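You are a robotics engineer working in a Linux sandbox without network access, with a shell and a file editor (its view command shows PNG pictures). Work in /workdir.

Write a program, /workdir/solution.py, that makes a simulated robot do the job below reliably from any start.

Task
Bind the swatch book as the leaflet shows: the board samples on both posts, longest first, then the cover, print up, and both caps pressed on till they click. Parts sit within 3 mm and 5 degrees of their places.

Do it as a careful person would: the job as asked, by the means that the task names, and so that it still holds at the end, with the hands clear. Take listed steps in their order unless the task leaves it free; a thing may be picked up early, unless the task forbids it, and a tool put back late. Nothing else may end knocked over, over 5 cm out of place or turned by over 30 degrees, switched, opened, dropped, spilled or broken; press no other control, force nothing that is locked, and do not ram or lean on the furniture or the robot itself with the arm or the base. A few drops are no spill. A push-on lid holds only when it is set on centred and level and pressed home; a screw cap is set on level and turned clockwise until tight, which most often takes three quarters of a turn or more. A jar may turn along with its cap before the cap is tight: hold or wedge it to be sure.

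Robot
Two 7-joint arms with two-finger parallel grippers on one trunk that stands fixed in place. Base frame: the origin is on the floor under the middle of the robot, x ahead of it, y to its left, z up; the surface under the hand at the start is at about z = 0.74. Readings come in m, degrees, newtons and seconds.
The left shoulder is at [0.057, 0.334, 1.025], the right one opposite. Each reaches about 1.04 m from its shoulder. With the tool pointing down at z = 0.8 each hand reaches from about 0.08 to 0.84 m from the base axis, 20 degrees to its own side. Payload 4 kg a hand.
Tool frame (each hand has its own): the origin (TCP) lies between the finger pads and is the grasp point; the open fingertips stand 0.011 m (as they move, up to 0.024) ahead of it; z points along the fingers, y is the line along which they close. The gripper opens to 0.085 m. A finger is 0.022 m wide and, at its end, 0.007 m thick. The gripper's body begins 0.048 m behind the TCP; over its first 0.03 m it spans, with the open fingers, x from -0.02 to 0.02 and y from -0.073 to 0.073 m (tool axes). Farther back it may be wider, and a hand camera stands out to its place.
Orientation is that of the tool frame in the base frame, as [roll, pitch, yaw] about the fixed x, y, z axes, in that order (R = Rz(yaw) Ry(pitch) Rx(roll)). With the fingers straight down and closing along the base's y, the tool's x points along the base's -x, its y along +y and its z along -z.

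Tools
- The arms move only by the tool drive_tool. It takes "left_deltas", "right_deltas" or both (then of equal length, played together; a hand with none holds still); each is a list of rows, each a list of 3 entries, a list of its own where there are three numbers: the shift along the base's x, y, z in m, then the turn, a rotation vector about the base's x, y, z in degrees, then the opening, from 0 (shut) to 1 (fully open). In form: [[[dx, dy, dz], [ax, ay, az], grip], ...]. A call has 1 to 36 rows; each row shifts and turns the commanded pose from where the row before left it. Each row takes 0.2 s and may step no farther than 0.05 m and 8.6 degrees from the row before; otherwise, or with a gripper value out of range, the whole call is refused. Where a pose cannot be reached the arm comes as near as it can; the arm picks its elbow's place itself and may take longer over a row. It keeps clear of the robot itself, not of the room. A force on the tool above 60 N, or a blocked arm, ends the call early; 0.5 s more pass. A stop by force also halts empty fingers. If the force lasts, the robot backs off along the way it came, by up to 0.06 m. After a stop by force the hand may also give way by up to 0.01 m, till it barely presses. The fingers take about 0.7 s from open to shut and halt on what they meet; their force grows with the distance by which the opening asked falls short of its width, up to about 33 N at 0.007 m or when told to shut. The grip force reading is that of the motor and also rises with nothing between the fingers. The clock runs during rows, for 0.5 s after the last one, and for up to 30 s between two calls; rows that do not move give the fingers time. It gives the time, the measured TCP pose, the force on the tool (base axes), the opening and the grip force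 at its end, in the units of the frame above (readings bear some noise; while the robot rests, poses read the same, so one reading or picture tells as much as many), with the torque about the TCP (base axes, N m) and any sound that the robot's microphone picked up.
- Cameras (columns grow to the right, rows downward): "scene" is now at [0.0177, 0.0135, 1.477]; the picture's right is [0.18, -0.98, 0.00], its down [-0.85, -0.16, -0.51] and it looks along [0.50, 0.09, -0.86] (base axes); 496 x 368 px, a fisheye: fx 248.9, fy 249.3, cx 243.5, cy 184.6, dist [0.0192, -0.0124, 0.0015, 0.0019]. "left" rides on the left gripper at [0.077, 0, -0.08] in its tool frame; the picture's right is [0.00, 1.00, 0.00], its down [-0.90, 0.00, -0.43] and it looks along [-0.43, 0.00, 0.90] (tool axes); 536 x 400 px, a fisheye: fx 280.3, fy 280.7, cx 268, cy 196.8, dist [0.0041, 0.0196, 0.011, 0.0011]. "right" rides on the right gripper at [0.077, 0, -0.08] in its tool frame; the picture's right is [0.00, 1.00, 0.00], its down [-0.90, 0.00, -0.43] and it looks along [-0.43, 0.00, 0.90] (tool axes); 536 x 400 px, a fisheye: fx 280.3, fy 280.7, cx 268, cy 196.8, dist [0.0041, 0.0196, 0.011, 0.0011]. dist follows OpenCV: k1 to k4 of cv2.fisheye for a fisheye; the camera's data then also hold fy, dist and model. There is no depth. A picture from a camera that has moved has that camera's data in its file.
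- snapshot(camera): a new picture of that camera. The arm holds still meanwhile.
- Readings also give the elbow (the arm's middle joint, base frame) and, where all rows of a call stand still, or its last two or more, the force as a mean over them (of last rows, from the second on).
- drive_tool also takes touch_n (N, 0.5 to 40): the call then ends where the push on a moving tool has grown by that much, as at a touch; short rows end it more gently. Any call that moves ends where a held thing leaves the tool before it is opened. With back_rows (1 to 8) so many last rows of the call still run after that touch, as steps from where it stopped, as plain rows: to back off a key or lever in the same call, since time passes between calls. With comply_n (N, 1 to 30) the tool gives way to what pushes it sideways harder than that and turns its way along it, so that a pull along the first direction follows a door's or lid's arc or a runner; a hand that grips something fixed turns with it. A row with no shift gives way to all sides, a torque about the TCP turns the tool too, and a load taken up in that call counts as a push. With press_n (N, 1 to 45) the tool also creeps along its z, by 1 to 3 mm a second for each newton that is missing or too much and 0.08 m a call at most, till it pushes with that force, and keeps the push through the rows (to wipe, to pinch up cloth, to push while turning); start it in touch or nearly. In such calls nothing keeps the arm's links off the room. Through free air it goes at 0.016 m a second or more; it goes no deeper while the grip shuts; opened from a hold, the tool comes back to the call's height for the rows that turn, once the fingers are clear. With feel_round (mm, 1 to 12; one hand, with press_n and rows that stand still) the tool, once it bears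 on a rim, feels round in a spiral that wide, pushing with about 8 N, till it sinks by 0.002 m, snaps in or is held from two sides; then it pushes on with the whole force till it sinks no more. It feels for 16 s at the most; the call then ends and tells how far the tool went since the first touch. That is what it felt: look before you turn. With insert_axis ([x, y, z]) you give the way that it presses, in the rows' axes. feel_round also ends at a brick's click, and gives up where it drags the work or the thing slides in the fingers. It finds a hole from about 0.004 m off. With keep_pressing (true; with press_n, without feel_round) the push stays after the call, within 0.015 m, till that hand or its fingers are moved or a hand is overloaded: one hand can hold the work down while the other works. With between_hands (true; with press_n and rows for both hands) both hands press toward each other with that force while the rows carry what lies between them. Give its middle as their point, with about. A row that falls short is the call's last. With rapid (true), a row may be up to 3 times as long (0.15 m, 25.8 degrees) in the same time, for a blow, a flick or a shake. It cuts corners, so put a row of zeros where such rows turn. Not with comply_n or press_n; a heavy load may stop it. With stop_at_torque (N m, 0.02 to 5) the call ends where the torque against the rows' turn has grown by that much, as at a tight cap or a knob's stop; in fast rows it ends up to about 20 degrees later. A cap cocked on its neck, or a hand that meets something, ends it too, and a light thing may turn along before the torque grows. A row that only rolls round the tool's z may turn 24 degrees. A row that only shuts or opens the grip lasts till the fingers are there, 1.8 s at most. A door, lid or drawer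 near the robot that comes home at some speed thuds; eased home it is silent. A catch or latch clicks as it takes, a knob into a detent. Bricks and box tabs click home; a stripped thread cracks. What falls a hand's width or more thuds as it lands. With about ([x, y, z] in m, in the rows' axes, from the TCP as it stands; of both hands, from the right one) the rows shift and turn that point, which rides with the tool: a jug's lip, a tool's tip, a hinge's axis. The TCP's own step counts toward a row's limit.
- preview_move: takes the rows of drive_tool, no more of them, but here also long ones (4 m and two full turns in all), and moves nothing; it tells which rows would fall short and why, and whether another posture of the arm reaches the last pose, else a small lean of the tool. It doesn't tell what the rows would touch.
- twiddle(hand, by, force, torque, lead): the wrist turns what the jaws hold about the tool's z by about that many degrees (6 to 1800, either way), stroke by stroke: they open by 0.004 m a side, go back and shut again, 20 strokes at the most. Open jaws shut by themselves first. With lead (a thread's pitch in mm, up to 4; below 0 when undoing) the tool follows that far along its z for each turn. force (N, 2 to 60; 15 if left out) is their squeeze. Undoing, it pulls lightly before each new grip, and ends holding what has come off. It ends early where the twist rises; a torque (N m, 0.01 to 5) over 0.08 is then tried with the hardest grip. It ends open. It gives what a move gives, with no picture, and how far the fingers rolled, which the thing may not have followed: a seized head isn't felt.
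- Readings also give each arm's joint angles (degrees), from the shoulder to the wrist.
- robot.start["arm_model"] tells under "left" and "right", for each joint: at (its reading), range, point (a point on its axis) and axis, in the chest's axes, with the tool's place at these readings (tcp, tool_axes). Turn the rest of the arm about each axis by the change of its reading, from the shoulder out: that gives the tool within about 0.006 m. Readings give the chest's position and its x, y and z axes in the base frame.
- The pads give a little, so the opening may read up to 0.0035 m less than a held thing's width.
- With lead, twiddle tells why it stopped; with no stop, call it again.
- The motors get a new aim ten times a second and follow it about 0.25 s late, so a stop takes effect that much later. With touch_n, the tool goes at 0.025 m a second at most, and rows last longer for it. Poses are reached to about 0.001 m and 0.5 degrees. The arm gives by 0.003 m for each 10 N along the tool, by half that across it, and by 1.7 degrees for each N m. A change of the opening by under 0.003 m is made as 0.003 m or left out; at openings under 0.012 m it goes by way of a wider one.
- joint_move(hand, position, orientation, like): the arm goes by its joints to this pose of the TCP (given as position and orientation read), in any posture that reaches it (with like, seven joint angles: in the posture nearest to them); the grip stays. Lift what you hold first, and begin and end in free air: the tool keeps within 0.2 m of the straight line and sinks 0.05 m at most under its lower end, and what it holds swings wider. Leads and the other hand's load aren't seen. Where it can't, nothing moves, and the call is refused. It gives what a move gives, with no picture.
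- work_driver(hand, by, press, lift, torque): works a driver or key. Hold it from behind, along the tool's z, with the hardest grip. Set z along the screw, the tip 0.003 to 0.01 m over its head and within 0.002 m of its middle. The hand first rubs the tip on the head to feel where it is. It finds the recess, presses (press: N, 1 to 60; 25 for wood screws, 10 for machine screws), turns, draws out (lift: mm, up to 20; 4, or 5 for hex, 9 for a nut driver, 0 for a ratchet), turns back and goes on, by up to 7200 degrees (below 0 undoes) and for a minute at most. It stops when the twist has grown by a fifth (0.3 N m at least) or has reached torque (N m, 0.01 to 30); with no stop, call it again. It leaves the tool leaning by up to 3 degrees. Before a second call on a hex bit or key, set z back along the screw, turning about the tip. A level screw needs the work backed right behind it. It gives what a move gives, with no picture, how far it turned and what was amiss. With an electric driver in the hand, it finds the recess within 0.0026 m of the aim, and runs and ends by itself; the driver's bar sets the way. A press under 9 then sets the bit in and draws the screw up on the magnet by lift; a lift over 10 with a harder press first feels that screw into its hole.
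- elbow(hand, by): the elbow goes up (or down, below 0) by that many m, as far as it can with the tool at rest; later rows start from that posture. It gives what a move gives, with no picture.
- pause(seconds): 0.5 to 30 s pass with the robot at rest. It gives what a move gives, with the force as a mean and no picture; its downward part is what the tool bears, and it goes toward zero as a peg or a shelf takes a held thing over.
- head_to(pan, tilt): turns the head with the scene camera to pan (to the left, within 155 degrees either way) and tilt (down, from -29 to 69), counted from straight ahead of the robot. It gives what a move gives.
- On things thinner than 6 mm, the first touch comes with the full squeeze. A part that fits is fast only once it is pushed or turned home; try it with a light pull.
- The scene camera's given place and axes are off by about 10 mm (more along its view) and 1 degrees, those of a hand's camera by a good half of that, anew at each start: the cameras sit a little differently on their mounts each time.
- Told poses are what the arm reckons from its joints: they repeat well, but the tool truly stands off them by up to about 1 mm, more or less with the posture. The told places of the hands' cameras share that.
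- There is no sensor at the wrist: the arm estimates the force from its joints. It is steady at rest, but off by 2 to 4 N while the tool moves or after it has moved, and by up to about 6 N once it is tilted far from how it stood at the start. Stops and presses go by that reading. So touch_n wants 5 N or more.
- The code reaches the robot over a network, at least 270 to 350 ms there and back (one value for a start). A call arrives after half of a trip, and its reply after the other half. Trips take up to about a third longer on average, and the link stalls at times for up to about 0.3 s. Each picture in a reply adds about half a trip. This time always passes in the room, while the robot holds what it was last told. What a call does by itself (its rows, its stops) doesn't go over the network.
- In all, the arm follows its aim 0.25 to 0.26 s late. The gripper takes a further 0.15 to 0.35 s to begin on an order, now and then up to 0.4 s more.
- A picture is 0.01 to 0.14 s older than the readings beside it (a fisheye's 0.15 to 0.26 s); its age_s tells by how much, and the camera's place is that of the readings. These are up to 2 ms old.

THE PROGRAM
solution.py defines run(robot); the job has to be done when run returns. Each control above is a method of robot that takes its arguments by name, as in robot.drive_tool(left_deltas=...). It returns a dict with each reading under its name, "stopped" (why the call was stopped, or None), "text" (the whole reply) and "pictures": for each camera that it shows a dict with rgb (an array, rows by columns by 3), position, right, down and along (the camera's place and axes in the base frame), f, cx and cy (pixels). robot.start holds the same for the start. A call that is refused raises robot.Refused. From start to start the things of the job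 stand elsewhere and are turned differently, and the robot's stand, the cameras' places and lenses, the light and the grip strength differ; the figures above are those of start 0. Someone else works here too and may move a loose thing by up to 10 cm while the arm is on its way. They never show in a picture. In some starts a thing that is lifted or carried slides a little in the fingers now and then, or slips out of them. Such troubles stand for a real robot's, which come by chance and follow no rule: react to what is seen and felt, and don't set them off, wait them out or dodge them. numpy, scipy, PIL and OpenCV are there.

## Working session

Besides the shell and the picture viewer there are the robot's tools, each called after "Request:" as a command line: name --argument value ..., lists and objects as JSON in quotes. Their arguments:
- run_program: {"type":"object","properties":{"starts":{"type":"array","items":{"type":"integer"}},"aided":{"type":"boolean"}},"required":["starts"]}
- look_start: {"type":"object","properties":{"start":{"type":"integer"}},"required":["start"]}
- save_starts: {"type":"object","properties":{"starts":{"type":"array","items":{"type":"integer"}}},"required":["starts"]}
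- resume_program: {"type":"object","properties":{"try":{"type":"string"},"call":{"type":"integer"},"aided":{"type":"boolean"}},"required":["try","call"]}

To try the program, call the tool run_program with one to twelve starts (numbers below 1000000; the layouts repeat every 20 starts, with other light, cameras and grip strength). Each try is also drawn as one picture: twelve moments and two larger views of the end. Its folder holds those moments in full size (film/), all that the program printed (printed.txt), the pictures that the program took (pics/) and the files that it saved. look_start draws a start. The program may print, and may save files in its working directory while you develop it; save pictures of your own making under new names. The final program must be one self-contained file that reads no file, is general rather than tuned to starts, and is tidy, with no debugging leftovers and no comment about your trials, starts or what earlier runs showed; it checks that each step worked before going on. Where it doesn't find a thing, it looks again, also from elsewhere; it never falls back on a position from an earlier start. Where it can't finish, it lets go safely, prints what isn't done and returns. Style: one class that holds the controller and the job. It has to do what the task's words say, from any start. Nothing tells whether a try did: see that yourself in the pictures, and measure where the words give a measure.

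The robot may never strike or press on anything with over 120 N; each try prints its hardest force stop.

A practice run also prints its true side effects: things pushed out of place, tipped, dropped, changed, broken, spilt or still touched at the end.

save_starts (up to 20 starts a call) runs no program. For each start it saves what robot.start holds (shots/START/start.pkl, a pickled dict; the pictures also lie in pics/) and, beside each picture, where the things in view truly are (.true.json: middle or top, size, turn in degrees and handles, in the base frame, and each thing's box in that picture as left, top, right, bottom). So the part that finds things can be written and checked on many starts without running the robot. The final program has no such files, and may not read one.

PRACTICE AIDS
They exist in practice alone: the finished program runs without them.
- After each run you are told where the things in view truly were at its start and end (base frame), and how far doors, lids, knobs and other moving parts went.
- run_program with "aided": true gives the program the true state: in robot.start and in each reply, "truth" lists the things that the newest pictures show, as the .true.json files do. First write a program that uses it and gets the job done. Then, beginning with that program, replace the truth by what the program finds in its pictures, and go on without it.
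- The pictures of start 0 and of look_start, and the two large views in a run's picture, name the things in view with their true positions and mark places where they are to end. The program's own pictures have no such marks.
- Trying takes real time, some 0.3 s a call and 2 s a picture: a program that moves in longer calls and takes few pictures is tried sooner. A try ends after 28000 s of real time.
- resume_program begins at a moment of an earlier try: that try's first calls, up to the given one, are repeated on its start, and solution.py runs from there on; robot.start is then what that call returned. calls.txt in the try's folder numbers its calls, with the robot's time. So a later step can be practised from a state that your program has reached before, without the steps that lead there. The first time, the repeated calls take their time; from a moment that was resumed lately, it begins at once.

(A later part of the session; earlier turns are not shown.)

```bash
cd /workdir; sed -n 1,420p dev/p1_vision.py
```

```text
"""Bind the swatch book: six board samples and the cover onto two posts, then two caps.

Lengths are in metres and poses are 4 x 4 matrices in the base frame. The frame of a board or of
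the back lies on its underside, midway between the holes or posts, with x toward the far end. The
frame of a cap lies at its middle, with z from the open end to the dome.
"""
from collections import namedtuple
from itertools import islice, product
from types import SimpleNamespace

import cv2
import numpy as np
from numpy.linalg import inv, norm
from scipy.spatial.transform import Rotation


# ---------------------------------------------------------------- poses

def frame(position=(0, 0, 0), rotation=np.eye(3)):
    pose = np.eye(4)
    pose[:3, :3], pose[:3, 3] = rotation, position
    return pose


def shift(x=0.0, y=0.0, z=0.0):
    return frame((x, y, z))


def turn(x=0.0, y=0.0, z=0.0):
    """The turn by a rotation vector in degrees."""
    return nudge(np.radians([0, 0, 0, x, y, z]))


def nudge(step):
    """The pose for a shift and a rotation vector in radians."""
    return frame(step[:3], cv2.Rodrigues(np.array(step[3:6], float))[0])


def apply(pose, points):
    return np.asarray(points) @ pose[:3, :3].T + pose[:3, 3]


def unit(vectors):
    return vectors / (norm(vectors, axis=-1, keepdims=True) + 1e-12)


def heading(pose):
    return np.degrees(np.arctan2(pose[1, 0], pose[0, 0]))


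def lean(pose):
    """Degrees between a pose's z and straight up."""
    return np.degrees(np.arccos(np.clip(pose[2, 2], -1, 1)))


def level(pose, height=None):
    """The same place and heading, lying flat."""
    return shift(*pose[:2, 3], pose[2, 3] if height is None else height) @ turn(z=heading(pose))


def at_height(pose, height):
    return shift(z=height - pose[2, 3]) @ pose


def about(point, motion):
    """The same turn, made about a point."""
    return frame(point) @ motion @ inv(frame(point))


def turn_between(a, b):
    """The rotation vector in degrees, in base axes, from one pose to another."""
    return Rotation.from_matrix(b[:3, :3] @ a[:3, :3].T).as_rotvec(degrees=True)


def close(a, b, distance, degrees=180):
    return norm(a[:3, 3] - b[:3, 3]) <= distance and norm(turn_between(a, b)) <= degrees


def pointing(position, yaw, pitch=0.0):
    """A tool pose with the fingers down. Yaw 0 has the camera toward the robot; pitch raises it."""
    return frame(position) @ turn(z=yaw) @ FINGERS_DOWN @ turn(y=pitch)


def yaw_of(tool):
    return np.degrees(np.arctan2(-tool[0, 1], tool[1, 1])) % 360


def between(a, b, step, degrees):
    """Tool poses from a on to b. The yaw never crosses 0, where the wrists' range ends."""
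    yaws = yaw_of(a), yaw_of(b)
    start = turn(z=-yaws[0]) @ frame(rotation=a[:3, :3])
    tilt = turn_between(start, turn(z=-yaws[1]) @ b)
    count = int(max(norm(b[:3, 3] - a[:3, 3]) / step, (abs(yaws[1] - yaws[0]) + norm(tilt)) / degrees)) + 1
    return [frame(a[:3, 3] + part * (b - a)[:3, 3]) @ turn(z=np.interp(part, (0, 1), yaws)) @ turn(*part * tilt) @ start
            for part in np.arange(1, count + 1) / count]


# ---------------------------------------------------------------- the kit and the gripper

# lead: from the frame's origin to the square end. colour: in a picture balanced on the mat.
Part = namedtuple("Part", "name length width thickness lead colour")
SAMPLES = [
    Part("honeycomb sample", 0.232, 0.052, 0.010, 0.042, (136, 110, 79)),
    Part("double wall sample", 0.208, 0.052, 0.007, 0.042, (156, 139, 111)),
    Part("foam sample", 0.184, 0.052, 0.005, 0.042, (191, 190, 189)),
    Part("red flute sample", 0.160, 0.052, 0.004, 0.042, (137, 49, 45)),
    Part("grey chip sample", 0.136, 0.052, 0.004, 0.042, (112, 112, 109)),
    Part("gold foil sample", 0.112, 0.052, 0.004, 0.042, (165, 130, 48)),
]
COVER = Part("cover", 0.084, 0.052, 0.005, 0.042, (42, 59, 99))
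BOARDS = sorted(SAMPLES, key=lambda part: -part.length) + [COVER]
BACK = Part("back", 0.240, 0.058, 0.008, 0.046, (41, 43, 47))
MAT = Part("mat", 0.760, 0.320, 0.008, 0.380, (57, 90, 76))
CAP = Part("cap", 0.0178, 0.0178, 0.015, 0.0089, (50, 52, 55))
POSTS = (-0.028, 0.028)
POST_TOP, HOLE_RADIUS, CORNER = 0.057, 0.0037, 0.008
BORE_RADIUS, DOME = 0.0032, 0.0025
BATTEN_HEIGHT = 0.008
TABLE_HEIGHT = 0.74

FULL_GAP = 0.085
MOUNT = shift(0.0768, 0, -0.0789) @ turn(z=90) @ turn(x=-25.5)
FINGERS_DOWN = turn(y=180)


def finger_reach(gap):
    """How far the fingertips stand ahead of the TCP at this opening."""
    return float(np.interp(gap, [0, 0.018, 0.0336, 0.043, 0.052, 0.060, 0.0685, 0.077, 0.085],
                           [0.0242, 0.0243, 0.0231, 0.0221, 0.0207, 0.0190, 0.0168, 0.0140, 0.0106]))


def solid(part, pose, height=None):
    """A part's bounding box: its pose, lowest corner and highest corner."""
    low = np.array([-part.lead, -part.width / 2, 0])
    return pose, low, low + [part.length, part.width, height or part.thickness]


def face_of(part):
    """The middle of a part's top, in its own frame."""
    return shift(part.length / 2 - part.lead, 0, part.thickness)


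def gripper_boxes(tool, gap):
    """Boxes round the fingertips, finger backs, links and body."""
    tip, half = finger_reach(gap), gap / 2
    boxes = [(tool, np.array([-0.02, -0.073, -0.078]), np.array([0.02, 0.073, -0.048]))]
    for width, inner, outer, near, far in ((0.011, half, half + 0.008, tip - 0.014, tip),
                                           (0.011, half, half + 0.016, tip - 0.032, tip - 0.014),
                                           (0.015, half - 0.002, half + 0.021, tip - 0.042, tip - 0.032),
                                           (0.019, half - 0.002, min(half + 0.042, 0.073), -0.048, tip - 0.042)):
        boxes.append((tool, np.array([-width, inner, near]), np.array([width, outer, far])))
        boxes.append((tool, np.array([-width, -outer, near]), np.array([width, -inner, far])))
    return boxes


def leaflet_box(mat):
    """The space behind the mat where the leaflet leans."""
    return mat @ shift(y=MAT.width / 2 + 0.02) @ turn(x=-27), np.array([-0.6, 0, -0.2]), np.array([0.6, 0.5, 0.3])


def gripper_skin(gap):
    """Points all over the fingers, body, camera and wrist, in the tool's frame."""
    boxes = [box[1:] for box in gripper_boxes(np.eye(4), gap)]
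    boxes += [((0.02, -0.025, -0.12), (0.1, 0.025, -0.065)), ((-0.045, -0.045, -0.3), (0.045, 0.045, -0.078))]
    return np.vstack([np.reshape(np.meshgrid(*np.linspace(low, high, 4).T), (3, -1)).T for low, high in boxes])


def distance_to(box, points):
    """From the nearest of the points to a box; below 0 inside it."""
    pose, low, high = box
    beyond = abs(apply(inv(pose), points) - (low + high) / 2) - (high - low) / 2
    return (norm(np.maximum(beyond, 0), axis=1) + np.minimum(beyond.max(1), 0)).min()


# ---------------------------------------------------------------- pictures

GAMMA = 1.6


def tone(rgb):
    """Log brightness, red over green, and blue over green."""
    log = np.log(np.maximum(rgb, 0) + 10.0)
    return np.stack([log.mean(-1), log[..., 0] - log[..., 1], log[..., 2] - log[..., 1]], -1)


def likeness(rgb, colour, shading=0.22):
    """From 0 to 1: how well the pixels match a colour, allowing for so much shading."""
    wanted = tone(np.array(colour, float))
    spread = 0.07 + 0.12 * norm(wanted[1:])
    return np.exp(-0.5 * (((tone(rgb) - wanted) / [shading, spread, spread]) ** 2).sum(-1))


def make_view(picture, error):
    """A picture, balanced on the mat's green. error is the shared error of that camera's mount."""
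    rgb = cv2.GaussianBlur(picture["rgb"].astype(np.float32), (0, 0), 0.5)
    green = (rgb[..., 1] > 1.25 * rgb[..., 0]) & (rgb[..., 1] > 1.05 * rgb[..., 2]) & (rgb[..., 1] > 40)
    if green.sum() > 1500:
        rgb *= MAT.colour / np.median(rgb[green], axis=0)
    axes = Rotation.from_matrix(np.array([picture["right"], picture["down"], picture["along"]]).T)
    return SimpleNamespace(rgb=rgb, camera=frame(picture["position"], axes.as_matrix()), error=error,
                           focal=np.array([picture["f"], picture.get("fy", picture["f"])]),
                           centre=np.array([picture["cx"], picture["cy"]]),
                           dist=np.array(picture.get("dist", np.zeros(4))), tool=None, blockers=[])


def eye(view):
    return (view.camera @ nudge(view.error))[:3, 3]


def project(view, points, error=None):
    error = view.error if error is None else error
    camera = view.camera @ nudge(error)
    local = (points - camera[:3, 3]) @ camera[:3, :3]
    radius = np.hypot(local[..., 0], local[..., 1]) + 1e-12
    angle = np.arctan2(radius, local[..., 2])
    bent = angle * np.polyval([*view.dist[::-1], 1], angle ** 2)
    return local[..., :2] * (bent / radius)[..., None] * view.focal + view.centre


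def pixels(view, spots):
    """The colours at picture places of any shape."""
    flat = spots.reshape(len(spots), -1, 2).astype(np.float32)
    rgb = cv2.remap(view.rgb, flat[..., 0], flat[..., 1], cv2.INTER_CUBIC, borderMode=cv2.BORDER_REPLICATE)
    return rgb.reshape(*spots.shape[:-1], 3)


def in_sight(view, points, blockers=(), margin=0.0015):
    """Which points lie in the picture with neither the gripper nor one of the boxes before them."""
    spots = project(view, points)
    clear = ((spots > 4) & (spots < np.array(view.rgb.shape[1::-1]) - 5)).all(-1)
    for pose, low, high in [*view.blockers, *blockers]:
        start = apply(inv(pose), eye(view))
        way = apply(inv(pose), points) - start + 1e-12
        a, b = (low - margin - start) / way, (high + margin - start) / way
        enters, leaves = np.minimum(a, b).max(-1), np.maximum(a, b).min(-1)
        clear &= (enters > leaves) | (enters > 1) | (leaves < 0)
    return clear


def overhead(view, plane, half, step, blockers=()):
    """A square in the xy plane of a pose as seen from above: its points, colours and what is in sight."""
    steps = np.arange(-round(half / step), round(half / step) + 1) * step
    points = apply(plane, np.stack([*np.meshgrid(steps, steps), np.zeros((len(steps),) * 2)], -1))
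    return points, pixels(view, project(view, points)), in_sight(view, points, blockers)


# ---------------------------------------------------------------- outlines

def stroke(start, end, spacing):
    """Points and tangents along a straight edge."""
    start, end = np.array(start, float), np.array(end, float)
    count = max(2, int(norm(end - start) / spacing))
    return start + np.outer((np.arange(count) + 0.5) / count, end - start), np.tile(unit(end - start), (count, 1))


def circle(radius, height, count):
    angles = np.arange(count) * 2 * np.pi / count
    return np.c_[radius * np.cos(angles), radius * np.sin(angles), np.full(count, height)]


def rim(radius, height, x=0.0, count=20):
    """Points and tangents round a hole, clockwise from above."""
    points = circle(radius, height, count)
    return points + [x, 0, 0], unit(np.cross(points, [0, 0, 1]))


def cap_outline(pose, view):
    """A cap's silhouette, and the rims within it that face the camera."""
    radius, half, camera = CAP.width / 2, CAP.thickness / 2, apply(inv(pose), eye(view))
    cloud = np.vstack([circle(radius, -half, 32), circle(radius, half - DOME, 32),
                       circle(0.7 * radius, half - DOME / 2, 24), circle(0.3 * radius, half - DOME / 10, 8)])
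    ring = cloud[cv2.convexHull(project(view, apply(pose, cloud)).astype(np.float32), clockwise=True,
                                returnPoints=False)[:, 0]]
    ring = np.vstack([ring, ring[:1]])
    run = np.r_[0, np.cumsum(norm(np.diff(project(view, apply(pose, ring)), axis=0), axis=1))]
    marks = (np.arange(48) + 0.5) / 48 * run[-1]
    points = np.stack([np.interp(marks, run, ring[:, axis]) for axis in range(3)], -1)
    edges = [(points, unit(np.diff(ring, axis=0))[np.searchsorted(run, marks) - 1])]
    if abs(unit(camera)[2]) > 0.4:
        points, tangents = rim(radius, half - DOME if camera[2] > 0 else -half, count=36)
        before_wall = unit(points * [1, 1, 0]) @ unit(camera) > 0.25
        edges.append((points[before_wall], tangents[before_wall]))
        if camera[2] < 0:
            edges.append(rim(BORE_RADIUS, -half, count=12))
    points, tangents = map(np.vstack, zip(*edges))
    return points, tangents, np.zeros(len(points)), np.arange(len(points)) >= len(marks)


def outline(part, pose, view):
    """A part's edges in its own frame, each running with the part on its left as the camera sees it.

    Gives points, tangents, the height of the side wall that blurs each edge, and which are rims.
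    """
    if part is CAP:
        return cap_outline(pose, view)
    camera = apply(inv(pose), eye(view))
    near, far, side, top = -part.lead, part.length - part.lead, part.width / 2, part.thickness
    cut = CORNER if part in BOARDS else 0.002
    spacing = 0.006 if part is MAT else 0.003
    arc = circle(CORNER, top, 24) + [far - CORNER, 0, 0]
    corners = [(arc[[k, k + 1, k + 2]] + [0, way * (side - CORNER), 0], unit(arc[k + 1:k + 4] - arc[k - 1:k + 2]))
               for k, way in ((2, 1), (20, -1)) if part in BOARDS]
    points, tangents = map(np.vstack, zip(
        stroke((near + 0.002, -side, top), (far - cut, -side, top), spacing),
        stroke((far, cut - side, top), (far, side - cut, top), spacing / 1.5),
        stroke((far - cut, side, top), (near + 0.002, side, top), spacing),
        stroke((near, side - 0.002, top), (near, 0.002 - side, top), spacing / 1.5),
        *corners))
    on_rim = np.zeros(len(points), bool)
    for x in POSTS if part in BOARDS else ():
        more, ways = rim(HOLE_RADIUS, top, x)
        points, tangents, on_rim = np.vstack([points, more]), np.vstack([tangents, ways]), np.r_[on_rim, [True] * len(more)]
    wall = top * (((camera - points) * np.cross(tangents, [0, 0, 1])).sum(1) > 0) * (part is not MAT)
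    if part is BACK:
        points[:, 2] -= wall
        wall *= 0
    points[:, 2] -= wall / 2
    return points, tangents, wall, on_rim


def find_edges(part, pose, view, reach, blockers=()):
    """Look for a part's edges within reach of where the pose puts them."""
    points, tangents, wall, on_rim = outline(part, pose, view)
    world = apply(pose, points)
    keep = in_sight(view, world, blockers)
    if keep.sum() < 6:
        return None
    total = len(points)
    points, tangents, wall, on_rim, world = (a[keep] for a in (points, tangents, wall, on_rim, world))
    spots = project(view, world)
    along = unit(project(view, apply(pose, points + 1e-4 * tangents)) - spots)
    outward = along[:, ::-1] * [-1, 1]
    blur = abs(((project(view, world + np.outer(wall / 2, pose[:3, 2])) - spots) * outward).sum(1))
    scale = view.focal[0] / norm(world - eye(view), axis=1)
    width = np.maximum(np.where(on_rim, min(reach, 0.003), reach) * scale, 1.5) + blur
    count = int(np.ceil(2 * width.max())) + 6
    offsets = np.arange(-count, count + 1) / 2
    profile = pixels(view, spots[:, None, None] + offsets[None, :, None, None] * outward[:, None, None]
                     + np.array([-0.8, 0, 0.8])[None, None, :, None] * along[:, None, None]).mean(2)
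    light = 100 / GAMMA * (np.maximum(profile, 0) / 100) ** GAMMA
    slope = norm(light[:, 2:] - light[:, :-2], axis=2)
    inside, outside, offsets = profile[:, :-10], profile[:, 10:], offsets[5:-5]
    before, here, after = slope[:, 3:-5], slope[:, 4:-4], slope[:, 5:-3]
    lighter, redder, _ = np.moveaxis(tone(outside) - tone(inside), -1, 0)
    if part is CAP:
        fits = on_rim[:, None] | (inside.mean(-1) < 110) & ((lighter > 0.15) | (redder < -0.1))
    elif part is BACK:
        fits = (inside.mean(-1) < 95) & (tone(inside)[..., 1] > -0.25) & (redder < -0.08)
    else:
        fits = likeness(inside, part.colour, 0.4)
    merit = (fits > 0.08) * (here >= before) * (here >= after) * (here > 3) * np.sqrt(here * fits)
    merit *= np.exp(-0.5 * (offsets / width[:, None]) ** 2) * (abs(offsets) <= width[:, None] + 0.5)
    rows, best = np.arange(len(spots)), merit.argmax(1)
    before, here, after = before[rows, best], here[rows, best], after[rows, best]
    offset = offsets[best] + 0.25 * np.clip((after - before) / (2 * here - before - after + 1e-6), -1, 1)
    return SimpleNamespace(view=view, points=points, spots=spots + offset[:, None] * outward, outward=outward,
                           found=merit[rows, best] > 0, blur=blur, on_rim=on_rim, scale=scale, share=len(points) / total)


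def misfit(edges, pose, error=None):
    """Pixels from the posed outline to the edges that were found."""
    return ((project(edges.view, apply(pose, edges.points), error) - edges.spots) * edges.outward).sum(1)


def adjust(blocks, start, spread, reach, rounds=3):
    """Robust Gauss-Newton round zero. A block is (edges, its unknowns, misfit as their function)."""
    values, free = start.copy(), spread > 0
    for _ in range(rounds):
        normal, pull = np.diag(1 / np.where(free, spread, 1) ** 2), -values / np.where(free, spread, 1) ** 2
        for edges, unknowns, function in blocks:
            residual = function(values[unknowns])
            slopes = np.zeros((len(residual), len(unknowns)))
            for column in np.flatnonzero(free[unknowns]):
                slopes[:, column] = (function(values[unknowns] + 1e-6 * (np.arange(len(unknowns)) == column)) - residual) / 1e-6
            tolerance = np.maximum(0.4, reach * edges.scale / 3) + edges.blur
            weights = edges.found / (1 + (residual / tolerance) ** 2) / (tolerance + 0.2) ** 2
            normal[np.ix_(unknowns, unknowns)] += slopes.T @ (slopes * weights[:, None])
            pull[unknowns] -= slopes.T @ (weights * residual)
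        values += np.linalg.solve(normal, pull)
    return values


def fit(part, guess, views, reach, rise=0.001, tilt=0.0, blockers=()):
    """Fit a part's pose to its edges in the views, each of which may be a little off on its own.

    reach is how far off the guess may be; rise and tilt (degrees) are how far its height and lean
    may give. Gives the pose, the share of the edges and of the rims in sight that agree with it,
    the share of the outline that is in sight, and the mean miss in pixels.
    """
    def posed(values):
        return shift(*values[:3]) @ shift(*values[6:]) @ guess @ nudge([0, 0, 0, *values[3:6]])

    spread = np.r_[reach, reach, rise, np.radians([tilt, tilt]), 0 if part is CAP else reach / 0.04,
                   np.full(3 * len(views), 0.0005 if len(views) > 1 else 0)]
    values = np.zeros(len(spread))
    for width in [reach / 1.8 ** k for k in range(8) if reach / 1.8 ** k > 0.0008] + [0.0006]:
        blocks = []
        for index, view in enumerate(views):
            unknowns = np.r_[:6, 6 + 3 * index:9 + 3 * index]
            edges = find_edges(part, posed(values[unknowns]), view, width, blockers)
            if edges:
                blocks.append((edges, unknowns, lambda values, edges=edges: misfit(edges, posed(values))))
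        values = adjust(blocks, values, spread, width)
    found = SimpleNamespace(pose=posed(values[:6]), edges=0.0, rims=0.0, seen=0.0, miss=9.0, traces=[b[0] for b in blocks])
    if blocks:
        misses = np.concatenate([np.where(edges.found, abs(function(values[unknowns])) - 1.2 * edges.blur, 9)
                                 for edges, unknowns, function in blocks]).clip(0, 1.5)
        on_rim = np.concatenate([edges.on_rim for edges in found.traces])
        found.edges = (misses[~on_rim] < 0.9).sum() / max((~on_rim).sum(), 1)
        found.rims = (misses[on_rim] < 0.9).sum() / max(on_rim.sum(), 16)
        found.seen, found.miss = max(edges.share for edges in found.traces), misses.mean()
    return found


def calibrate(sightings):
    """The error of one camera's mount that best reconciles what several of its views show.

    A sighting is a part, its pose at rest, and its edges in one view. Also gives the share of the
    edges that agree in the end.
    """
```

```bash
cd /workdir; sed -n 420,640p dev/p1_vision.py
```

```text
    """
    spread = [0.007] * 3 + [0.012] * 3 + [0.0005]
    slots, blocks = {}, []

    def slot(key, widths):
        if key not in slots:
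            slots[key] = len(spread) + np.arange(len(widths))
            spread.extend(widths)
        return slots[key]

    for part, pose, edges in sightings:
        unknowns = np.r_[:7, slot(part, [0.03, 0.03, 0.0002, 0, 0, 0.1]), slot(id(edges.view), [0.0003] * 3 + [0.0008] * 3)]

        def function(values, edges=edges, pose=pose):
            slack = edges.view.tool @ nudge(values[13:]) @ inv(edges.view.tool)
            return misfit(edges, slack @ shift(z=values[6]) @ pose @ nudge(values[7:13]), values[:6])

        blocks.append((edges, unknowns, function))
    values = np.zeros(len(spread))
    for reach in (0.03, 0.003, 0.0006):
        values = adjust(blocks, values, np.array(spread), reach)
    errors = [(abs(function(values[unknowns])) - 1.2 * edges.blur)[edges.found] for edges, unknowns, function in blocks]
    return values[:6], np.mean(np.concatenate(errors) < 0.9)


# ---------------------------------------------------------------- searching

def candidates(part, view, plane, half, blockers=(), count=3, shading=0.22):
    """Likely poses for a part whose top lies in a square of that plane, each with its score."""
    step = 0.003
    _, rgb, clear = overhead(view, plane, half, step, blockers)
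    match = np.clip(4 * likeness(rgb, part.colour, shading) - 1, -1, 1) * clear
    if (match > 0).sum() * step ** 2 < 0.25 * part.length * part.width:
        return []
    layers = np.dstack([match, tone(rgb)[..., 0], clear]).astype(np.float32)
    size, long, wide = len(match), round(part.length / step), round(part.width / step)
    padded = int(size * 1.42) | 1
    options = []
    for angle in range(0, 180, 4):
        warp = cv2.getRotationMatrix2D(((size - 1) / 2,) * 2, angle, 1)
        warp[:, 2] += (padded - size) / 2
        match, light, known = cv2.split(cv2.warpAffine(layers, warp, (padded, padded)))
        score = cv2.blur(match, (long | 1, (wide - 2) | 1))
        for axis, span, run in ((0, wide, (long | 1, 1)), (1, long, (1, wide | 1))):
            ahead, behind = np.roll(np.dstack([light, match, known]), -1, axis), np.roll(np.dstack([light, match, known]), 1, axis)
            jump = np.maximum(abs(ahead - behind)[..., 0] / 0.15, abs(ahead - behind)[..., 1] / 1.5)
            border = cv2.blur((np.minimum(jump, 1) - 0.4) * ahead[..., 2] * behind[..., 2], run)
            score += 0.25 * (np.roll(border, round(span / 2), axis) + np.roll(border, -round(span / 2), axis))
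        for _ in range(2):
            _, peak, _, spot = cv2.minMaxLoc(score)
            options.append((peak, (cv2.invertAffineTransform(warp) @ [*spot, 1] - (size - 1) / 2) * step, angle))
            cv2.circle(score, spot, wide, -1, -1)
    chosen = []
    for peak, place, angle in sorted(options, key=lambda option: -option[0]):
        if peak > 0.3 and len(chosen) < count and all(norm(place - other[1]) > 0.03 for other in chosen):
            chosen.append((peak, place, angle))
    return [(peak, plane @ shift(*place) @ turn(z=angle + flip) @ inv(face_of(part)))
            for peak, place, angle in chosen for flip in (0, 180)]


def post_contrast(pose, view):
    """How strongly the posts stand out from their surroundings where this pose of the back has them."""
    axes = apply(pose, [[x, 0, z] for x in POSTS for z in np.linspace(0.025, POST_TOP - 0.002, 12)])
    clear = in_sight(view, axes)
    if not clear.any():
        return 0.0
    sideways = 0.007 * unit(np.cross(axes - eye(view), pose[:3, 2]))
    left, middle, right = (tone(pixels(view, project(view, axes + k * sideways))) for k in (-1, 0, 1))
    return float(np.minimum(norm(middle - left, axis=1), norm(middle - right, axis=1))[clear].sum() / len(axes))


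def hole_contrast(part, pose, view, blockers=()):
    """How strongly the less distinct of the holes in sight stands out from the board round it."""
    contrasts = []
    for x in POSTS:
        place = pose @ shift(x, 0, part.thickness)
        if in_sight(view, place[None, :3, 3], blockers)[0]:
            hole, ring = (tone(pixels(view, project(view, apply(place, points)))) for points in (
                np.vstack([circle(0.001, 0, 6), circle(0.003, 0, 12)]), circle(0.008, 0, 16)))
            contrasts.append(np.percentile(norm(hole - np.median(ring, axis=0), axis=1), 75))
    return min(contrasts, default=0.0)


def looks_like(part, pose, view, blockers=()):
    """Whether the face of a board at this pose is nearer in colour to that board than to any other."""
    face = apply(pose, [(x, y, part.thickness) for x in np.linspace(0.006, part.length - 0.006, 20) - part.lead
                        for y in (-0.017, 0.017)])
    clear = in_sight(view, face, blockers)
    if not clear.any():
        return False
    colour = np.median(pixels(view, project(view, face[clear])), axis=0)
    return part is max(BOARDS, key=lambda board: likeness(colour, board.colour, 0.5))


def refit(part, guess, view, blockers=(), askew=False):
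    """Fit a board or the bare back near a guess; None unless it convinces.

    Only its round corners tell which way the cover lies.
    """
    guesses = [guess, guess @ turn(z=180)] if part is COVER else [guess]
    rise, tilt = (0.015, 12) if askew else (0.006, 0 if part is BACK else 2)
    found = min((fit(part, pose, [view], 0.008, rise, tilt, blockers) for pose in guesses), key=lambda found: found.miss)
    if found.edges < 0.8 or found.seen < 0.3:
        return None
    if part in BOARDS and not looks_like(part, found.pose, view, blockers):
        return None
    if part in SAMPLES and hole_contrast(part, found.pose, view, blockers) < 0.1:
        return None
    return found


def search(part, view, middle, half, blockers=()):
    """The best fit of a board or of the bare back in the square round middle, or None."""
    best, best_merit = None, 0
    for _, guess in candidates(part, view, frame(middle), half, blockers):
        found = refit(part, guess, view, blockers)
        if found and found.seen > 0.55:
            proof = 4 * post_contrast(found.pose, view) if part is BACK else 1 - found.miss
            merit = (found.edges + proof) * np.sqrt(found.seen)
            if proof > 0.35 and merit > best_merit:
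                best, best_merit = found, merit
    return best


def search_askew(board, view, middle, half, blockers=()):
    """The best fit of a board that lies at any slope on other things in the square round middle, or None."""
    step, camera = 0.004, eye(view)
    points, rgb, clear = overhead(view, frame(middle), half, step, blockers)
    patches = cv2.GaussianBlur(likeness(rgb, board.colour, 0.35) * clear, (0, 0), (board.width / 4) / step)
    labels = cv2.connectedComponents((patches > 0.3).astype(np.uint8))[1]
    sizes = np.bincount(labels.ravel())[1:]
    slopes = [turn(z=way) @ turn(x=tilt) for tilt, count in ((0, 1), (20, 6), (40, 10), (60, 12))
              for way in np.arange(count) * 360 / count]
    fits = []
    for label in 1 + np.argsort(-sizes)[:3]:
        ray = points[labels == label].mean(0) - camera
        guesses = []
        for height in middle[2] + np.array([0.01, 0.035, 0.06]):
            for slope in slopes:
                plane = frame(camera + ray * (height - camera[2]) / ray[2]) @ slope
                if plane[:3, 2] @ unit(ray) < -0.35:
                    guesses += candidates(board, view, plane, board.length / 2 + 0.025, blockers, 1, 0.35)
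        fits += [refit(board, guess, view, blockers, True) for _, guess in sorted(guesses, key=lambda guess: -guess[0])[:12]]
    return min((found for found in fits if found and found.seen > 0.55), key=lambda found: found.miss, default=None)


def on_mat(rgb):
    return (likeness(rgb, MAT.colour, 0.5) > 0.2).astype(np.uint8)


def search_mat(view):
    """The mat's pose, with its y away from the robot, or None."""
    step = 0.004
    points, rgb, clear = overhead(view, shift(0.5, 0, TABLE_HEIGHT + MAT.thickness), 0.8, step)
    green = cv2.morphologyEx(on_mat(rgb) * clear, cv2.MORPH_OPEN, np.ones((3, 3)))
    count, labels, stats, _ = cv2.connectedComponentsWithStats(cv2.dilate(green, np.ones((9, 9))))
    if count < 2:
        return None
    spots = points[(labels == 1 + stats[1:, cv2.CC_STAT_AREA].argmax()) & (green > 0)]
    middle, sides, angle = cv2.minAreaRect(spots[:, :2].astype(np.float32))
    if not np.allclose(sorted(sides), (MAT.width, MAT.length), atol=0.07):
        return None
    return shift(*middle, TABLE_HEIGHT) @ turn(z=(angle + 90 * (sides[1] > sides[0])) % 180 - 180)


def bare_spots(view, mat):
    """Places on the mat with nothing within 3 cm, those nearest to the camera first."""
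    step = 0.003
    points, rgb, clear = overhead(view, shift(*view.tool[:2, 3], mat[2, 3] + MAT.thickness), 0.3, step)
    bare = cv2.distanceTransform(cv2.medianBlur(on_mat(rgb) * clear, 3), cv2.DIST_L2, 5) * step > 0.03
    spots = points[::5, ::5][bare[::5, ::5]]
    return spots[np.argsort(norm(spots - eye(view), axis=1))]


def cap_spots(view, middle, half, blockers=()):
    """Round, dark and colourless patches of a cap's size in the square round middle, the best first."""
    step = 0.0015
    points, rgb, clear = overhead(view, frame(middle), half, step, blockers)
    light, red, blue = np.moveaxis(tone(rgb), -1, 0)
    dark = ((light < np.log(110)) & (red > -0.22) & (red < 0.12) & (abs(blue) < 0.22)).astype(np.float32)
    radius = np.hypot(*np.mgrid[-14:15, -14:15]) * step
    disc, ring = radius < 0.0065, (radius > 0.015) & (radius < 0.021)
    score = cv2.filter2D(dark * clear, -1, disc / disc.sum()) - cv2.filter2D(dark * clear, -1, ring / ring.sum())
    score = cv2.GaussianBlur(score, (0, 0), 1.5)
    spots = []
    while score.max() > 0.4 and len(spots) < 8:
        column, row = cv2.minMaxLoc(score)[3]
        spots.append(points[row, column])
        cv2.circle(score, (column, row), round(CAP.width / step), 0, -1)
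    return spots


def bore_showing(pose, view):
    """How much darker the middle of the cap's end toward the camera is than the ring round it."""
    facing = unit(apply(inv(pose), eye(view)))[2]
    if abs(facing) < 0.6:
        return 0.0
    middle, ring = (tone(pixels(view, project(view, apply(pose, circle(radius, np.sign(facing) * height, 12)))))[:, 0]
                    for radius, height in ((0.0015, CAP.thickness / 2), (0.0055, CAP.thickness / 2 - 0.0005)))
    return np.sign(facing) * (np.percentile(ring, 25) - np.median(middle) - 0.3)


def fit_cap(place, views, blockers=()):
    """The best fit of a cap at about this place, however it lies."""
    def doubt(found):
        return found.miss + sum(np.clip(bore_showing(found.pose, view), 0, 0.3) for view in views)

    lies = [(0, 0), (0, 180)] + [(yaw, 40) for yaw in range(0, 360, 90)] + [(yaw, 90) for yaw in range(0, 360, 30)]
    fits = []
    for reach, tried in ((0.005, lies[:2] + lies[6::3]), (0.003, lies)):
        fits += [fit(CAP, frame(place) @ turn(z=yaw) @ turn(y=tilt), views, reach, rise=0.005, tilt=20, blockers=blockers)
                 for yaw, tilt in tried]
        best = min(fits, key=doubt)
        place = best.pose[:3, 3]
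        if best.edges < 0.5:
            break
    return best
```

```bash
cd /workdir; sed -n 1,400p dev/p2_job.py
```

```text
# ---------------------------------------------------------------- the job

SIDES = {"left": 1, "right": -1}
SHOULDER = np.array([0.057, 0.334])
REACH = 0.70
RESTING_JOINTS = {"left": [14, 12, 30, 104, -6, 66, -71], "right": [-12, 11, -1, 103, 0, 66, 101]}
WORKING_YAW = 270
TRAVEL_RISE = 0.100
BOARD_GAP, CAP_GAP = 0.062, 0.030
SQUEEZE = 0.003
TOUCH = 6
TRIES = 5
AIMS = [(0, 0), (0, 0), (0.0015, 0), (-0.0015, 0), (0, 0.0015), (0, -0.0015)]
ZERO = [0.0, 0.0, 0.0]


def resting(hand):
    return pointing((0.40, 0.42 * SIDES[hand], 1.02), WORKING_YAW)


def stretch(hand, pose):
    return norm(pose[:2, 3] - SHOULDER * [1, SIDES[hand]])


def looking_at(point, yaw, pitch, distance):
    """The tool pose whose camera has the point at this distance, in the open part of its picture."""
    tool = pointing(point, yaw, pitch)
    return frame(point - apply(tool @ MOUNT, (0, -0.1 * distance, distance))) @ tool


def lowest_tip(tool, gap):
    tips = [(x, y, finger_reach(gap)) for x in (-0.011, 0.011) for y in (-gap / 2, gap / 2)]
    return apply(tool, tips)[:, 2].min()


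def cap_depth(tilt):
    """How far a cap that leans by so many degrees reaches below its middle."""
    return CAP.thickness / 2 * abs(np.cos(np.radians(tilt))) + CAP.width / 2 * np.sin(np.radians(tilt))


class Binder:
    def __init__(self, robot):
        self.robot = robot
        self.reading = robot.start
        self.gaps = dict.fromkeys(SIDES, FULL_GAP)
        self.errors = {camera: np.zeros(6) for camera in (*SIDES, "scene")}
        self.mounts = {hand: [] for hand in SIDES}
        self.hand = None
        self.held = None
        self.mat = None
        self.places = {}
        self.homes = {}
        self.bound = []
        self.capped = []
        self.blocked = []
        self.clicked = False

    # ------------------------------------------------------------ moving and looking

    def tool(self, hand=None):
        hand = hand or self.hand
        axes = Rotation.from_euler("xyz", self.reading[hand + "_orientation"], degrees=True)
        return frame(self.reading[hand + "_position"], axes.as_matrix())

    def gap(self, hand=None):
        return self.reading[(hand or self.hand) + "_finger_gap"]

    def rows(self, poses, step, degrees=8, hand=None):
        path = [self.tool(hand)]
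        for pose in poses:
            path += between(path[-1], pose, step, degrees)
        opening = self.gaps[hand or self.hand] / FULL_GAP
        return [[(b - a)[:3, 3].tolist(), turn_between(a, b).tolist(), opening] for a, b in zip(path, path[1:])]

    def still(self, count, hand=None):
        return [[ZERO, ZERO, self.gaps[hand or self.hand] / FULL_GAP]] * count

    def drive(self, rows, hand=None, **options):
        """Play the rows; False if something stopped them."""
        for first in range(0, len(rows), 36):
            self.reading = self.robot.drive_tool(**{f"{hand or self.hand}_deltas": rows[first:first + 36]}, **options)
            self.clicked |= any(sound in self.reading["text"] for sound in ("snap", "click"))
            if self.reading["stopped"] or "out of reach" in self.reading["text"]:
                return False
        return True

    def move(self, *poses, within=0.002, hand=None):
        """Go through free air, and make up for what is left over; True on arrival."""
        for _ in range(3):
            if not self.drive(self.rows(poses, 0.03 if self.held else 0.04, hand=hand) + self.still(1, hand), hand):
                return False
            poses = poses[-1:]
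            if close(self.tool(hand), poses[0], within, 1):
                break
        return close(self.tool(hand), poses[0], 0.003, 2)

    def feel_to(self, pose, step=0.005):
        """Go slowly to the pose or to a touch; gives how far short of it the tool is."""
        self.drive(self.rows([pose], step), touch_n=TOUCH)
        return norm((pose - self.tool())[:3, 3])

    def clear_of_table(self, pose):
        return at_height(pose, max(pose[2, 3], self.table() + TRAVEL_RISE))

    def travel(self, pose, hand=None):
        """Go up, across and down to a pose."""
        here = self.tool(hand)
        way = [self.clear_of_table(end) for end in (here, pose) if self.clear_of_table(end)[2, 3] > end[2, 3] + 0.002]
        return self.move(*way, pose, hand=hand)

    def lift(self):
        return self.move(self.clear_of_table(self.tool()))

    def withdraw(self):
        """Draw the fingers back along their length, then lift."""
        back = self.tool() @ shift(z=-0.02)
        self.move(back, self.clear_of_table(back))

    def reaches(self, *poses):
        reply = self.robot.preview_move(**{self.hand + "_deltas": self.rows(poses, 0.2, 30)})
        return "would fall short" not in reply["text"]

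    def set_gap(self, gap):
        self.gaps[self.hand] = gap
        self.drive(self.still(1))

    def use(self, hand):
        """Work with this hand from now on, with the other one out of the way."""
        if self.hand not in (None, hand):
            self.travel(resting(self.hand))
        self.hand = hand

    def use_nearer(self, pose, to_book=False):
        """Take the hand that suits a place and, if need be, also reaches the book."""
        ends = [pose, self.places[BACK]] if to_book and BACK in self.places else [pose]
        self.use(min(SIDES, key=lambda hand: stretch(hand, pose) - 0.12 * (hand == self.hand)
                     + 10 * max(0, max(stretch(hand, end) for end in ends) - REACH)))

    def look(self, camera=None):
        camera = camera or self.hand
        picture = self.robot.snapshot(camera=camera)["pictures"][camera]
        view = make_view(picture, self.errors[camera])
        if camera in SIDES:
            self.mounts[camera].append(inv(self.tool(camera)) @ view.camera)
            view.tool = view.camera @ inv(np.mean(self.mounts[camera], axis=0))
            view.blockers = gripper_boxes(view.tool, self.gap(camera))
        return view

    # ------------------------------------------------------------ where things are

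    def table(self):
        return TABLE_HEIGHT if self.mat is None else self.mat[2, 3]

    def mat_top(self):
        return self.table() + MAT.thickness

    def floor(self, point):
        """The height of the book, the mat or the table under a point."""
        tops = [pose[2, 3] + high[2] for pose, low, high in [solid(MAT, self.mat), *self.stack_boxes()]
                if (abs(apply(inv(pose), point) - (low + high) / 2) < (high - low) / 2)[:2].all()]
        return max(tops, default=self.table())

    def rise(self, part):
        """How high a part's underside lies in the book."""
        return 0.0 if part is BACK else BACK.thickness + sum(board.thickness for board in BOARDS[:BOARDS.index(part)])

    def seat(self, part):
        return self.places[BACK] @ shift(z=self.rise(part))

    def cap_seat(self, post):
        return self.places[BACK] @ shift(post, 0, self.rise(COVER) + COVER.thickness + 0.001 + CAP.thickness / 2)

    def stack_boxes(self):
        return [solid(board, self.seat(board)) for board in self.bound]

    def cap_boxes(self, posts=None):
        return [solid(CAP, self.cap_seat(post) @ shift(z=-CAP.thickness / 2)) for post in posts or self.capped]

    def book_boxes(self):
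        return [solid(BACK, self.places[BACK]), *self.stack_boxes(), *self.cap_boxes()]

    def room(self, tool, gap, boxes=()):
        """How far the gripper at this pose stays from all known things but the part that is due, less a margin."""
        skin = apply(tool, gripper_skin(gap))
        posts = [(self.places[BACK] @ shift(post), np.array([-0.004, -0.004, 0]), np.array([0.004, 0.004, POST_TOP]))
                 for post in POSTS]
        waiting = [solid(board, self.places[board]) for board in BOARDS[len(self.bound) + 1:] if board in self.places]
        gaps = [distance_to(box, skin) - 0.002 for box in (solid(MAT, self.mat), *self.book_boxes(), *posts, *waiting, *boxes)]
        return min(*gaps, skin[:, 2].min() - self.table() - 0.0015, distance_to(leaflet_box(self.mat), skin) - 0.005)

    def held_boxes(self, view):
        if not self.held or view.tool is None:
            return []
        part = self.held.part
        return [solid(part, view.tool @ self.held.pose @ shift(z=-CAP.thickness / 2 * (part is CAP)))]

    def find(self, part, view, fallen=False):
        """Find a loose board or the book in a view, first where it was last; notes its place.

        A board that may have fallen is also looked for at any slope.
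        """
        shown = self.bound[-1] if part is BACK and self.bound else part
        rise = self.rise(shown) if part is BACK else BATTEN_HEIGHT
        blockers = self.held_boxes(view)
        found = None
        if part in self.places:
            last = self.places[part] @ shift(z=rise * (part is BACK))
            askew = fallen and lean(last) > 4
            found = refit(shown, last if askew else level(last), view, blockers + self.cap_boxes(), askew)
        middle = at_height(self.mat, self.mat_top() + rise + shown.thickness)[:3, 3]
        for method in (search, search_askew)[:1 + fallen]:
            found = found or method(shown, view, middle, 0.48, blockers + [leaflet_box(self.mat @ shift(y=0.02))])
        if not found:
            return None
        if part is BACK:
            if shown is COVER and part in self.places and found.pose[:3, 0] @ last[:3, 0] < 0:
                found.pose = found.pose @ turn(z=180)
            self.places[part] = level(found.pose, self.mat_top())
        else:
            self.places[part] = found.pose
        return found

    def confirm_book(self, view, guess=None, top=None):
        """Sharpen the book's place on the edges of its back, with that board on top; False if they aren't there."""
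        guess = self.places[BACK] if guess is None else level(guess, self.mat_top())
        stack = [solid(board, guess @ shift(z=self.rise(board))) for board in (*self.bound, top) if board]
        found = fit(BACK, guess, [view], 0.002, rise=0.0005, blockers=self.held_boxes(view) + stack + self.cap_boxes())
        if found.edges < 0.75 or found.seen < 0.08 or not close(found.pose, guess, 0.003, 3):
            return False
        self.places[BACK] = level(found.pose, self.mat_top())
        return True

    def views_of_mat(self):
        """Views from above all along the mat, the nearest places first, then from other sides."""
        stations = [self.mat @ shift(x, -0.02, MAT.thickness) for x in (0, -0.27, 0.27)]
        stations.sort(key=lambda station: norm((station - self.tool())[:2, 3]))
        for yaw, distance in ((WORKING_YAW, 0.33), (150, 0.38)):
            for station in stations:
                if not self.held:
                    self.use_nearer(station)
                if stretch(self.hand, station) < REACH:
                    self.travel(looking_at(station[:3, 3], yaw, 0, distance))
                    yield self.look()
        self.travel(resting(self.hand))
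        yield self.look("scene")

    def seek(self, part):
        if not any(self.find(part, view, part is not BACK) for view in self.views_of_mat()):
            raise RuntimeError(f"the {part.name} is nowhere to be seen")

    # ------------------------------------------------------------ getting ready

    def get_ready(self):
        for hand, side in SIDES.items():
            self.move(frame((0.38, 0.38 * side, 1.08), self.tool(hand)[:3, :3]), hand=hand)
        for hand in SIDES:
            angles = Rotation.from_matrix(resting(hand)[:3, :3]).as_euler("xyz", degrees=True)
            try:
                self.reading = self.robot.joint_move(hand=hand, position=resting(hand)[:3, 3].tolist(),
                                                     orientation=angles.tolist(), like=RESTING_JOINTS[hand])
            except self.robot.Refused:
                self.move(resting(hand), hand=hand)

    def survey(self):
        view = self.look("scene")
        self.mat = search_mat(view)
        for pan, tilt in ((0, 60), (25, 55), (-25, 55), (0, 45)):
            if self.mat is None:
                self.reading = self.robot.head_to(pan=pan, tilt=tilt)
                view = self.look("scene")
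                self.mat = search_mat(view)
        if self.mat is None:
            raise RuntimeError("the mat is nowhere to be seen")
        for part in (BACK, *BOARDS):
            self.find(part, view)

    def measure_table(self, view):
        """Touch a bare spot of the mat lightly, to learn its height."""
        self.gaps[self.hand] = 0
        for spot in bare_spots(view, self.mat)[:200:40]:
            touching = pointing(spot + [0, 0, finger_reach(0)], yaw_of(self.tool()))
            if self.travel(self.clear_of_table(touching)) and self.feel_to(shift(z=0.012) @ touching) < 0.003:
                short = self.feel_to(shift(z=-0.012) @ touching, 0.001)
                height = self.tool()[2, 3] - finger_reach(0)
                if short > 0.002:
                    self.lift()
                    self.mat = at_height(self.mat, height - MAT.thickness)
                    return
        raise RuntimeError("the mat's height couldn't be felt")

    def calibrate_camera(self, hand):
        """Learn how the hand's camera truly sits, from the parts on its side as seen from all round."""
        self.use(hand)
        target = apply(self.mat, (-0.2 * SIDES[hand], 0, MAT.thickness))
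        for _ in range(2):
            self.gaps[hand] = FULL_GAP
            views, sightings, first = [], [], {}
            for yaw, pitch in ((300, 20), (225, -20), (160, 10), (90, -5), (WORKING_YAW, -10)):
                self.travel(looking_at(target, yaw, pitch, 0.29))
                views.append(self.look())
            self.measure_table(views[-1])
            for view in views:
                for part in (BACK, *BOARDS):
                    if part in self.places and unit(eye(view) - self.places[part][:3, 3])[2] < 0.6:
                        continue
                    found = self.find(part, view)
                    if found and found.seen > 0.5 and lean(found.pose) < 2:
                        rest = level(found.pose, self.mat_top() + BATTEN_HEIGHT * (part is not BACK))
                        if close(first.setdefault(part, rest), rest, 0.03, 4):
                            sightings.append((part, first[part], found.traces[0]))
            if len(sightings) >= 8:
                error, agreed = calibrate(sightings)
                if agreed > 0.85:
                    self.errors[hand][:] = error
                    found = fit(MAT, self.mat, views, 0.03, rise=0.0003)
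                    if found.edges > 0.5:
                        self.mat = level(found.pose, self.table())
                    return
        raise RuntimeError(f"the {hand} camera's pictures don't agree with each other")

    # ------------------------------------------------------------ carrying

    def take(self, part, pose, rest):
        """Lift the part that the fingers have shut on at this pose; True if it came along.

        rest is the tool pose at which the part can be set down again.
        """
        self.held = SimpleNamespace(part=part, pose=inv(self.tool()) @ pose, rest=rest)
        if self.holding():
            self.lift()
        return self.holding()

    def holding(self):
        """Whether the part is still between the fingers; if not, they open and withdraw."""
        if self.held and not self.gaps[self.hand] + 0.0015 < self.gap() < self.held.part.width + 0.005:
            self.release()
        return self.held is not None

    def release(self):
        part = self.held.part
        self.places[part], self.held = self.tool() @ self.held.pose, None
        self.set_gap(CAP_GAP if part is CAP else self.gaps[self.hand] + SQUEEZE + 0.01)
        self.withdraw()

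    def measure_hold(self, view):
        """Measure how the part sits in the fingers, where it may have slid or swung."""
        part, last = self.held.part, self.held.pose
        pivot = (0, 0, finger_reach(self.gap()) - 0.005)
        guesses = [last] + [about(pivot, turn(y=swing)) @ shift(x, 0, z) @ last
                            for swing in (0, 10, -10, 22, 35) for x, z in ((0, 0.003), (0.01, 0), (-0.01, 0))]
        for guess in guesses:
            found = fit(part, view.tool @ guess, [view], 0.003 if part is CAP else 0.005,
                        rise=0.001 if part is CAP else 0.005, tilt=3 if part is CAP else 8)
            if found.edges > (0.8 if found.rims > 0.5 else 0.9):
                self.held.pose = inv(view.tool) @ found.pose
                return True
        return False

    def put_back(self):
        if self.travel(self.clear_of_table(self.held.rest)) and self.holding():
            self.feel_to(shift(z=0.001) @ self.held.rest)
        if self.held:
            self.release()

    def beside_book(self):
        """A tool pose from which the camera sees the book past what the hand holds."""
        book = self.places[BACK]
        poses = [at_height(book @ shift(0.03, way * 0.075) @ FINGERS_DOWN, self.table() + TRAVEL_RISE) for way in (1, -1)]
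        return min(poses, key=lambda pose: norm((pose - self.tool())[:2, 3]) + 10 * max(0, stretch(self.hand, pose) - REACH)
                   + 10 * max(0, apply(inv(self.mat), pose[:3, 3])[1] - 0.14))

    def tool_for(self, target):
        """The tool pose that brings the held part to the target; a cap may be turned any way round its axis."""
        hold = self.held.pose
        if self.held.part is CAP:
            hold = hold @ turn(z=-heading(FINGERS_DOWN @ hold))
        return target @ inv(hold)

    def line_up(self, above):
        """Bring the held part to a pose just over the posts, given in the book's frame."""
        doubted = False
        for _ in range(TRIES):
            last = self.places[BACK]
            self.travel(self.beside_book())
            if not self.holding():
                return False
            view = self.look()
            if not self.measure_hold(view):
                return False
            if not self.find(BACK, view):
                self.seek(BACK)
                continue
            if not close(self.places[BACK], last, 0.02, 10):
                continue
            hover = self.tool_for(self.places[BACK] @ above @ shift(z=0.009))
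            self.move(frame(self.tool()[:3, 3], hover[:3, :3]), at_height(hover, max(hover[2, 3], self.tool()[2, 3])), hover)
            if not self.holding():
                return False
```

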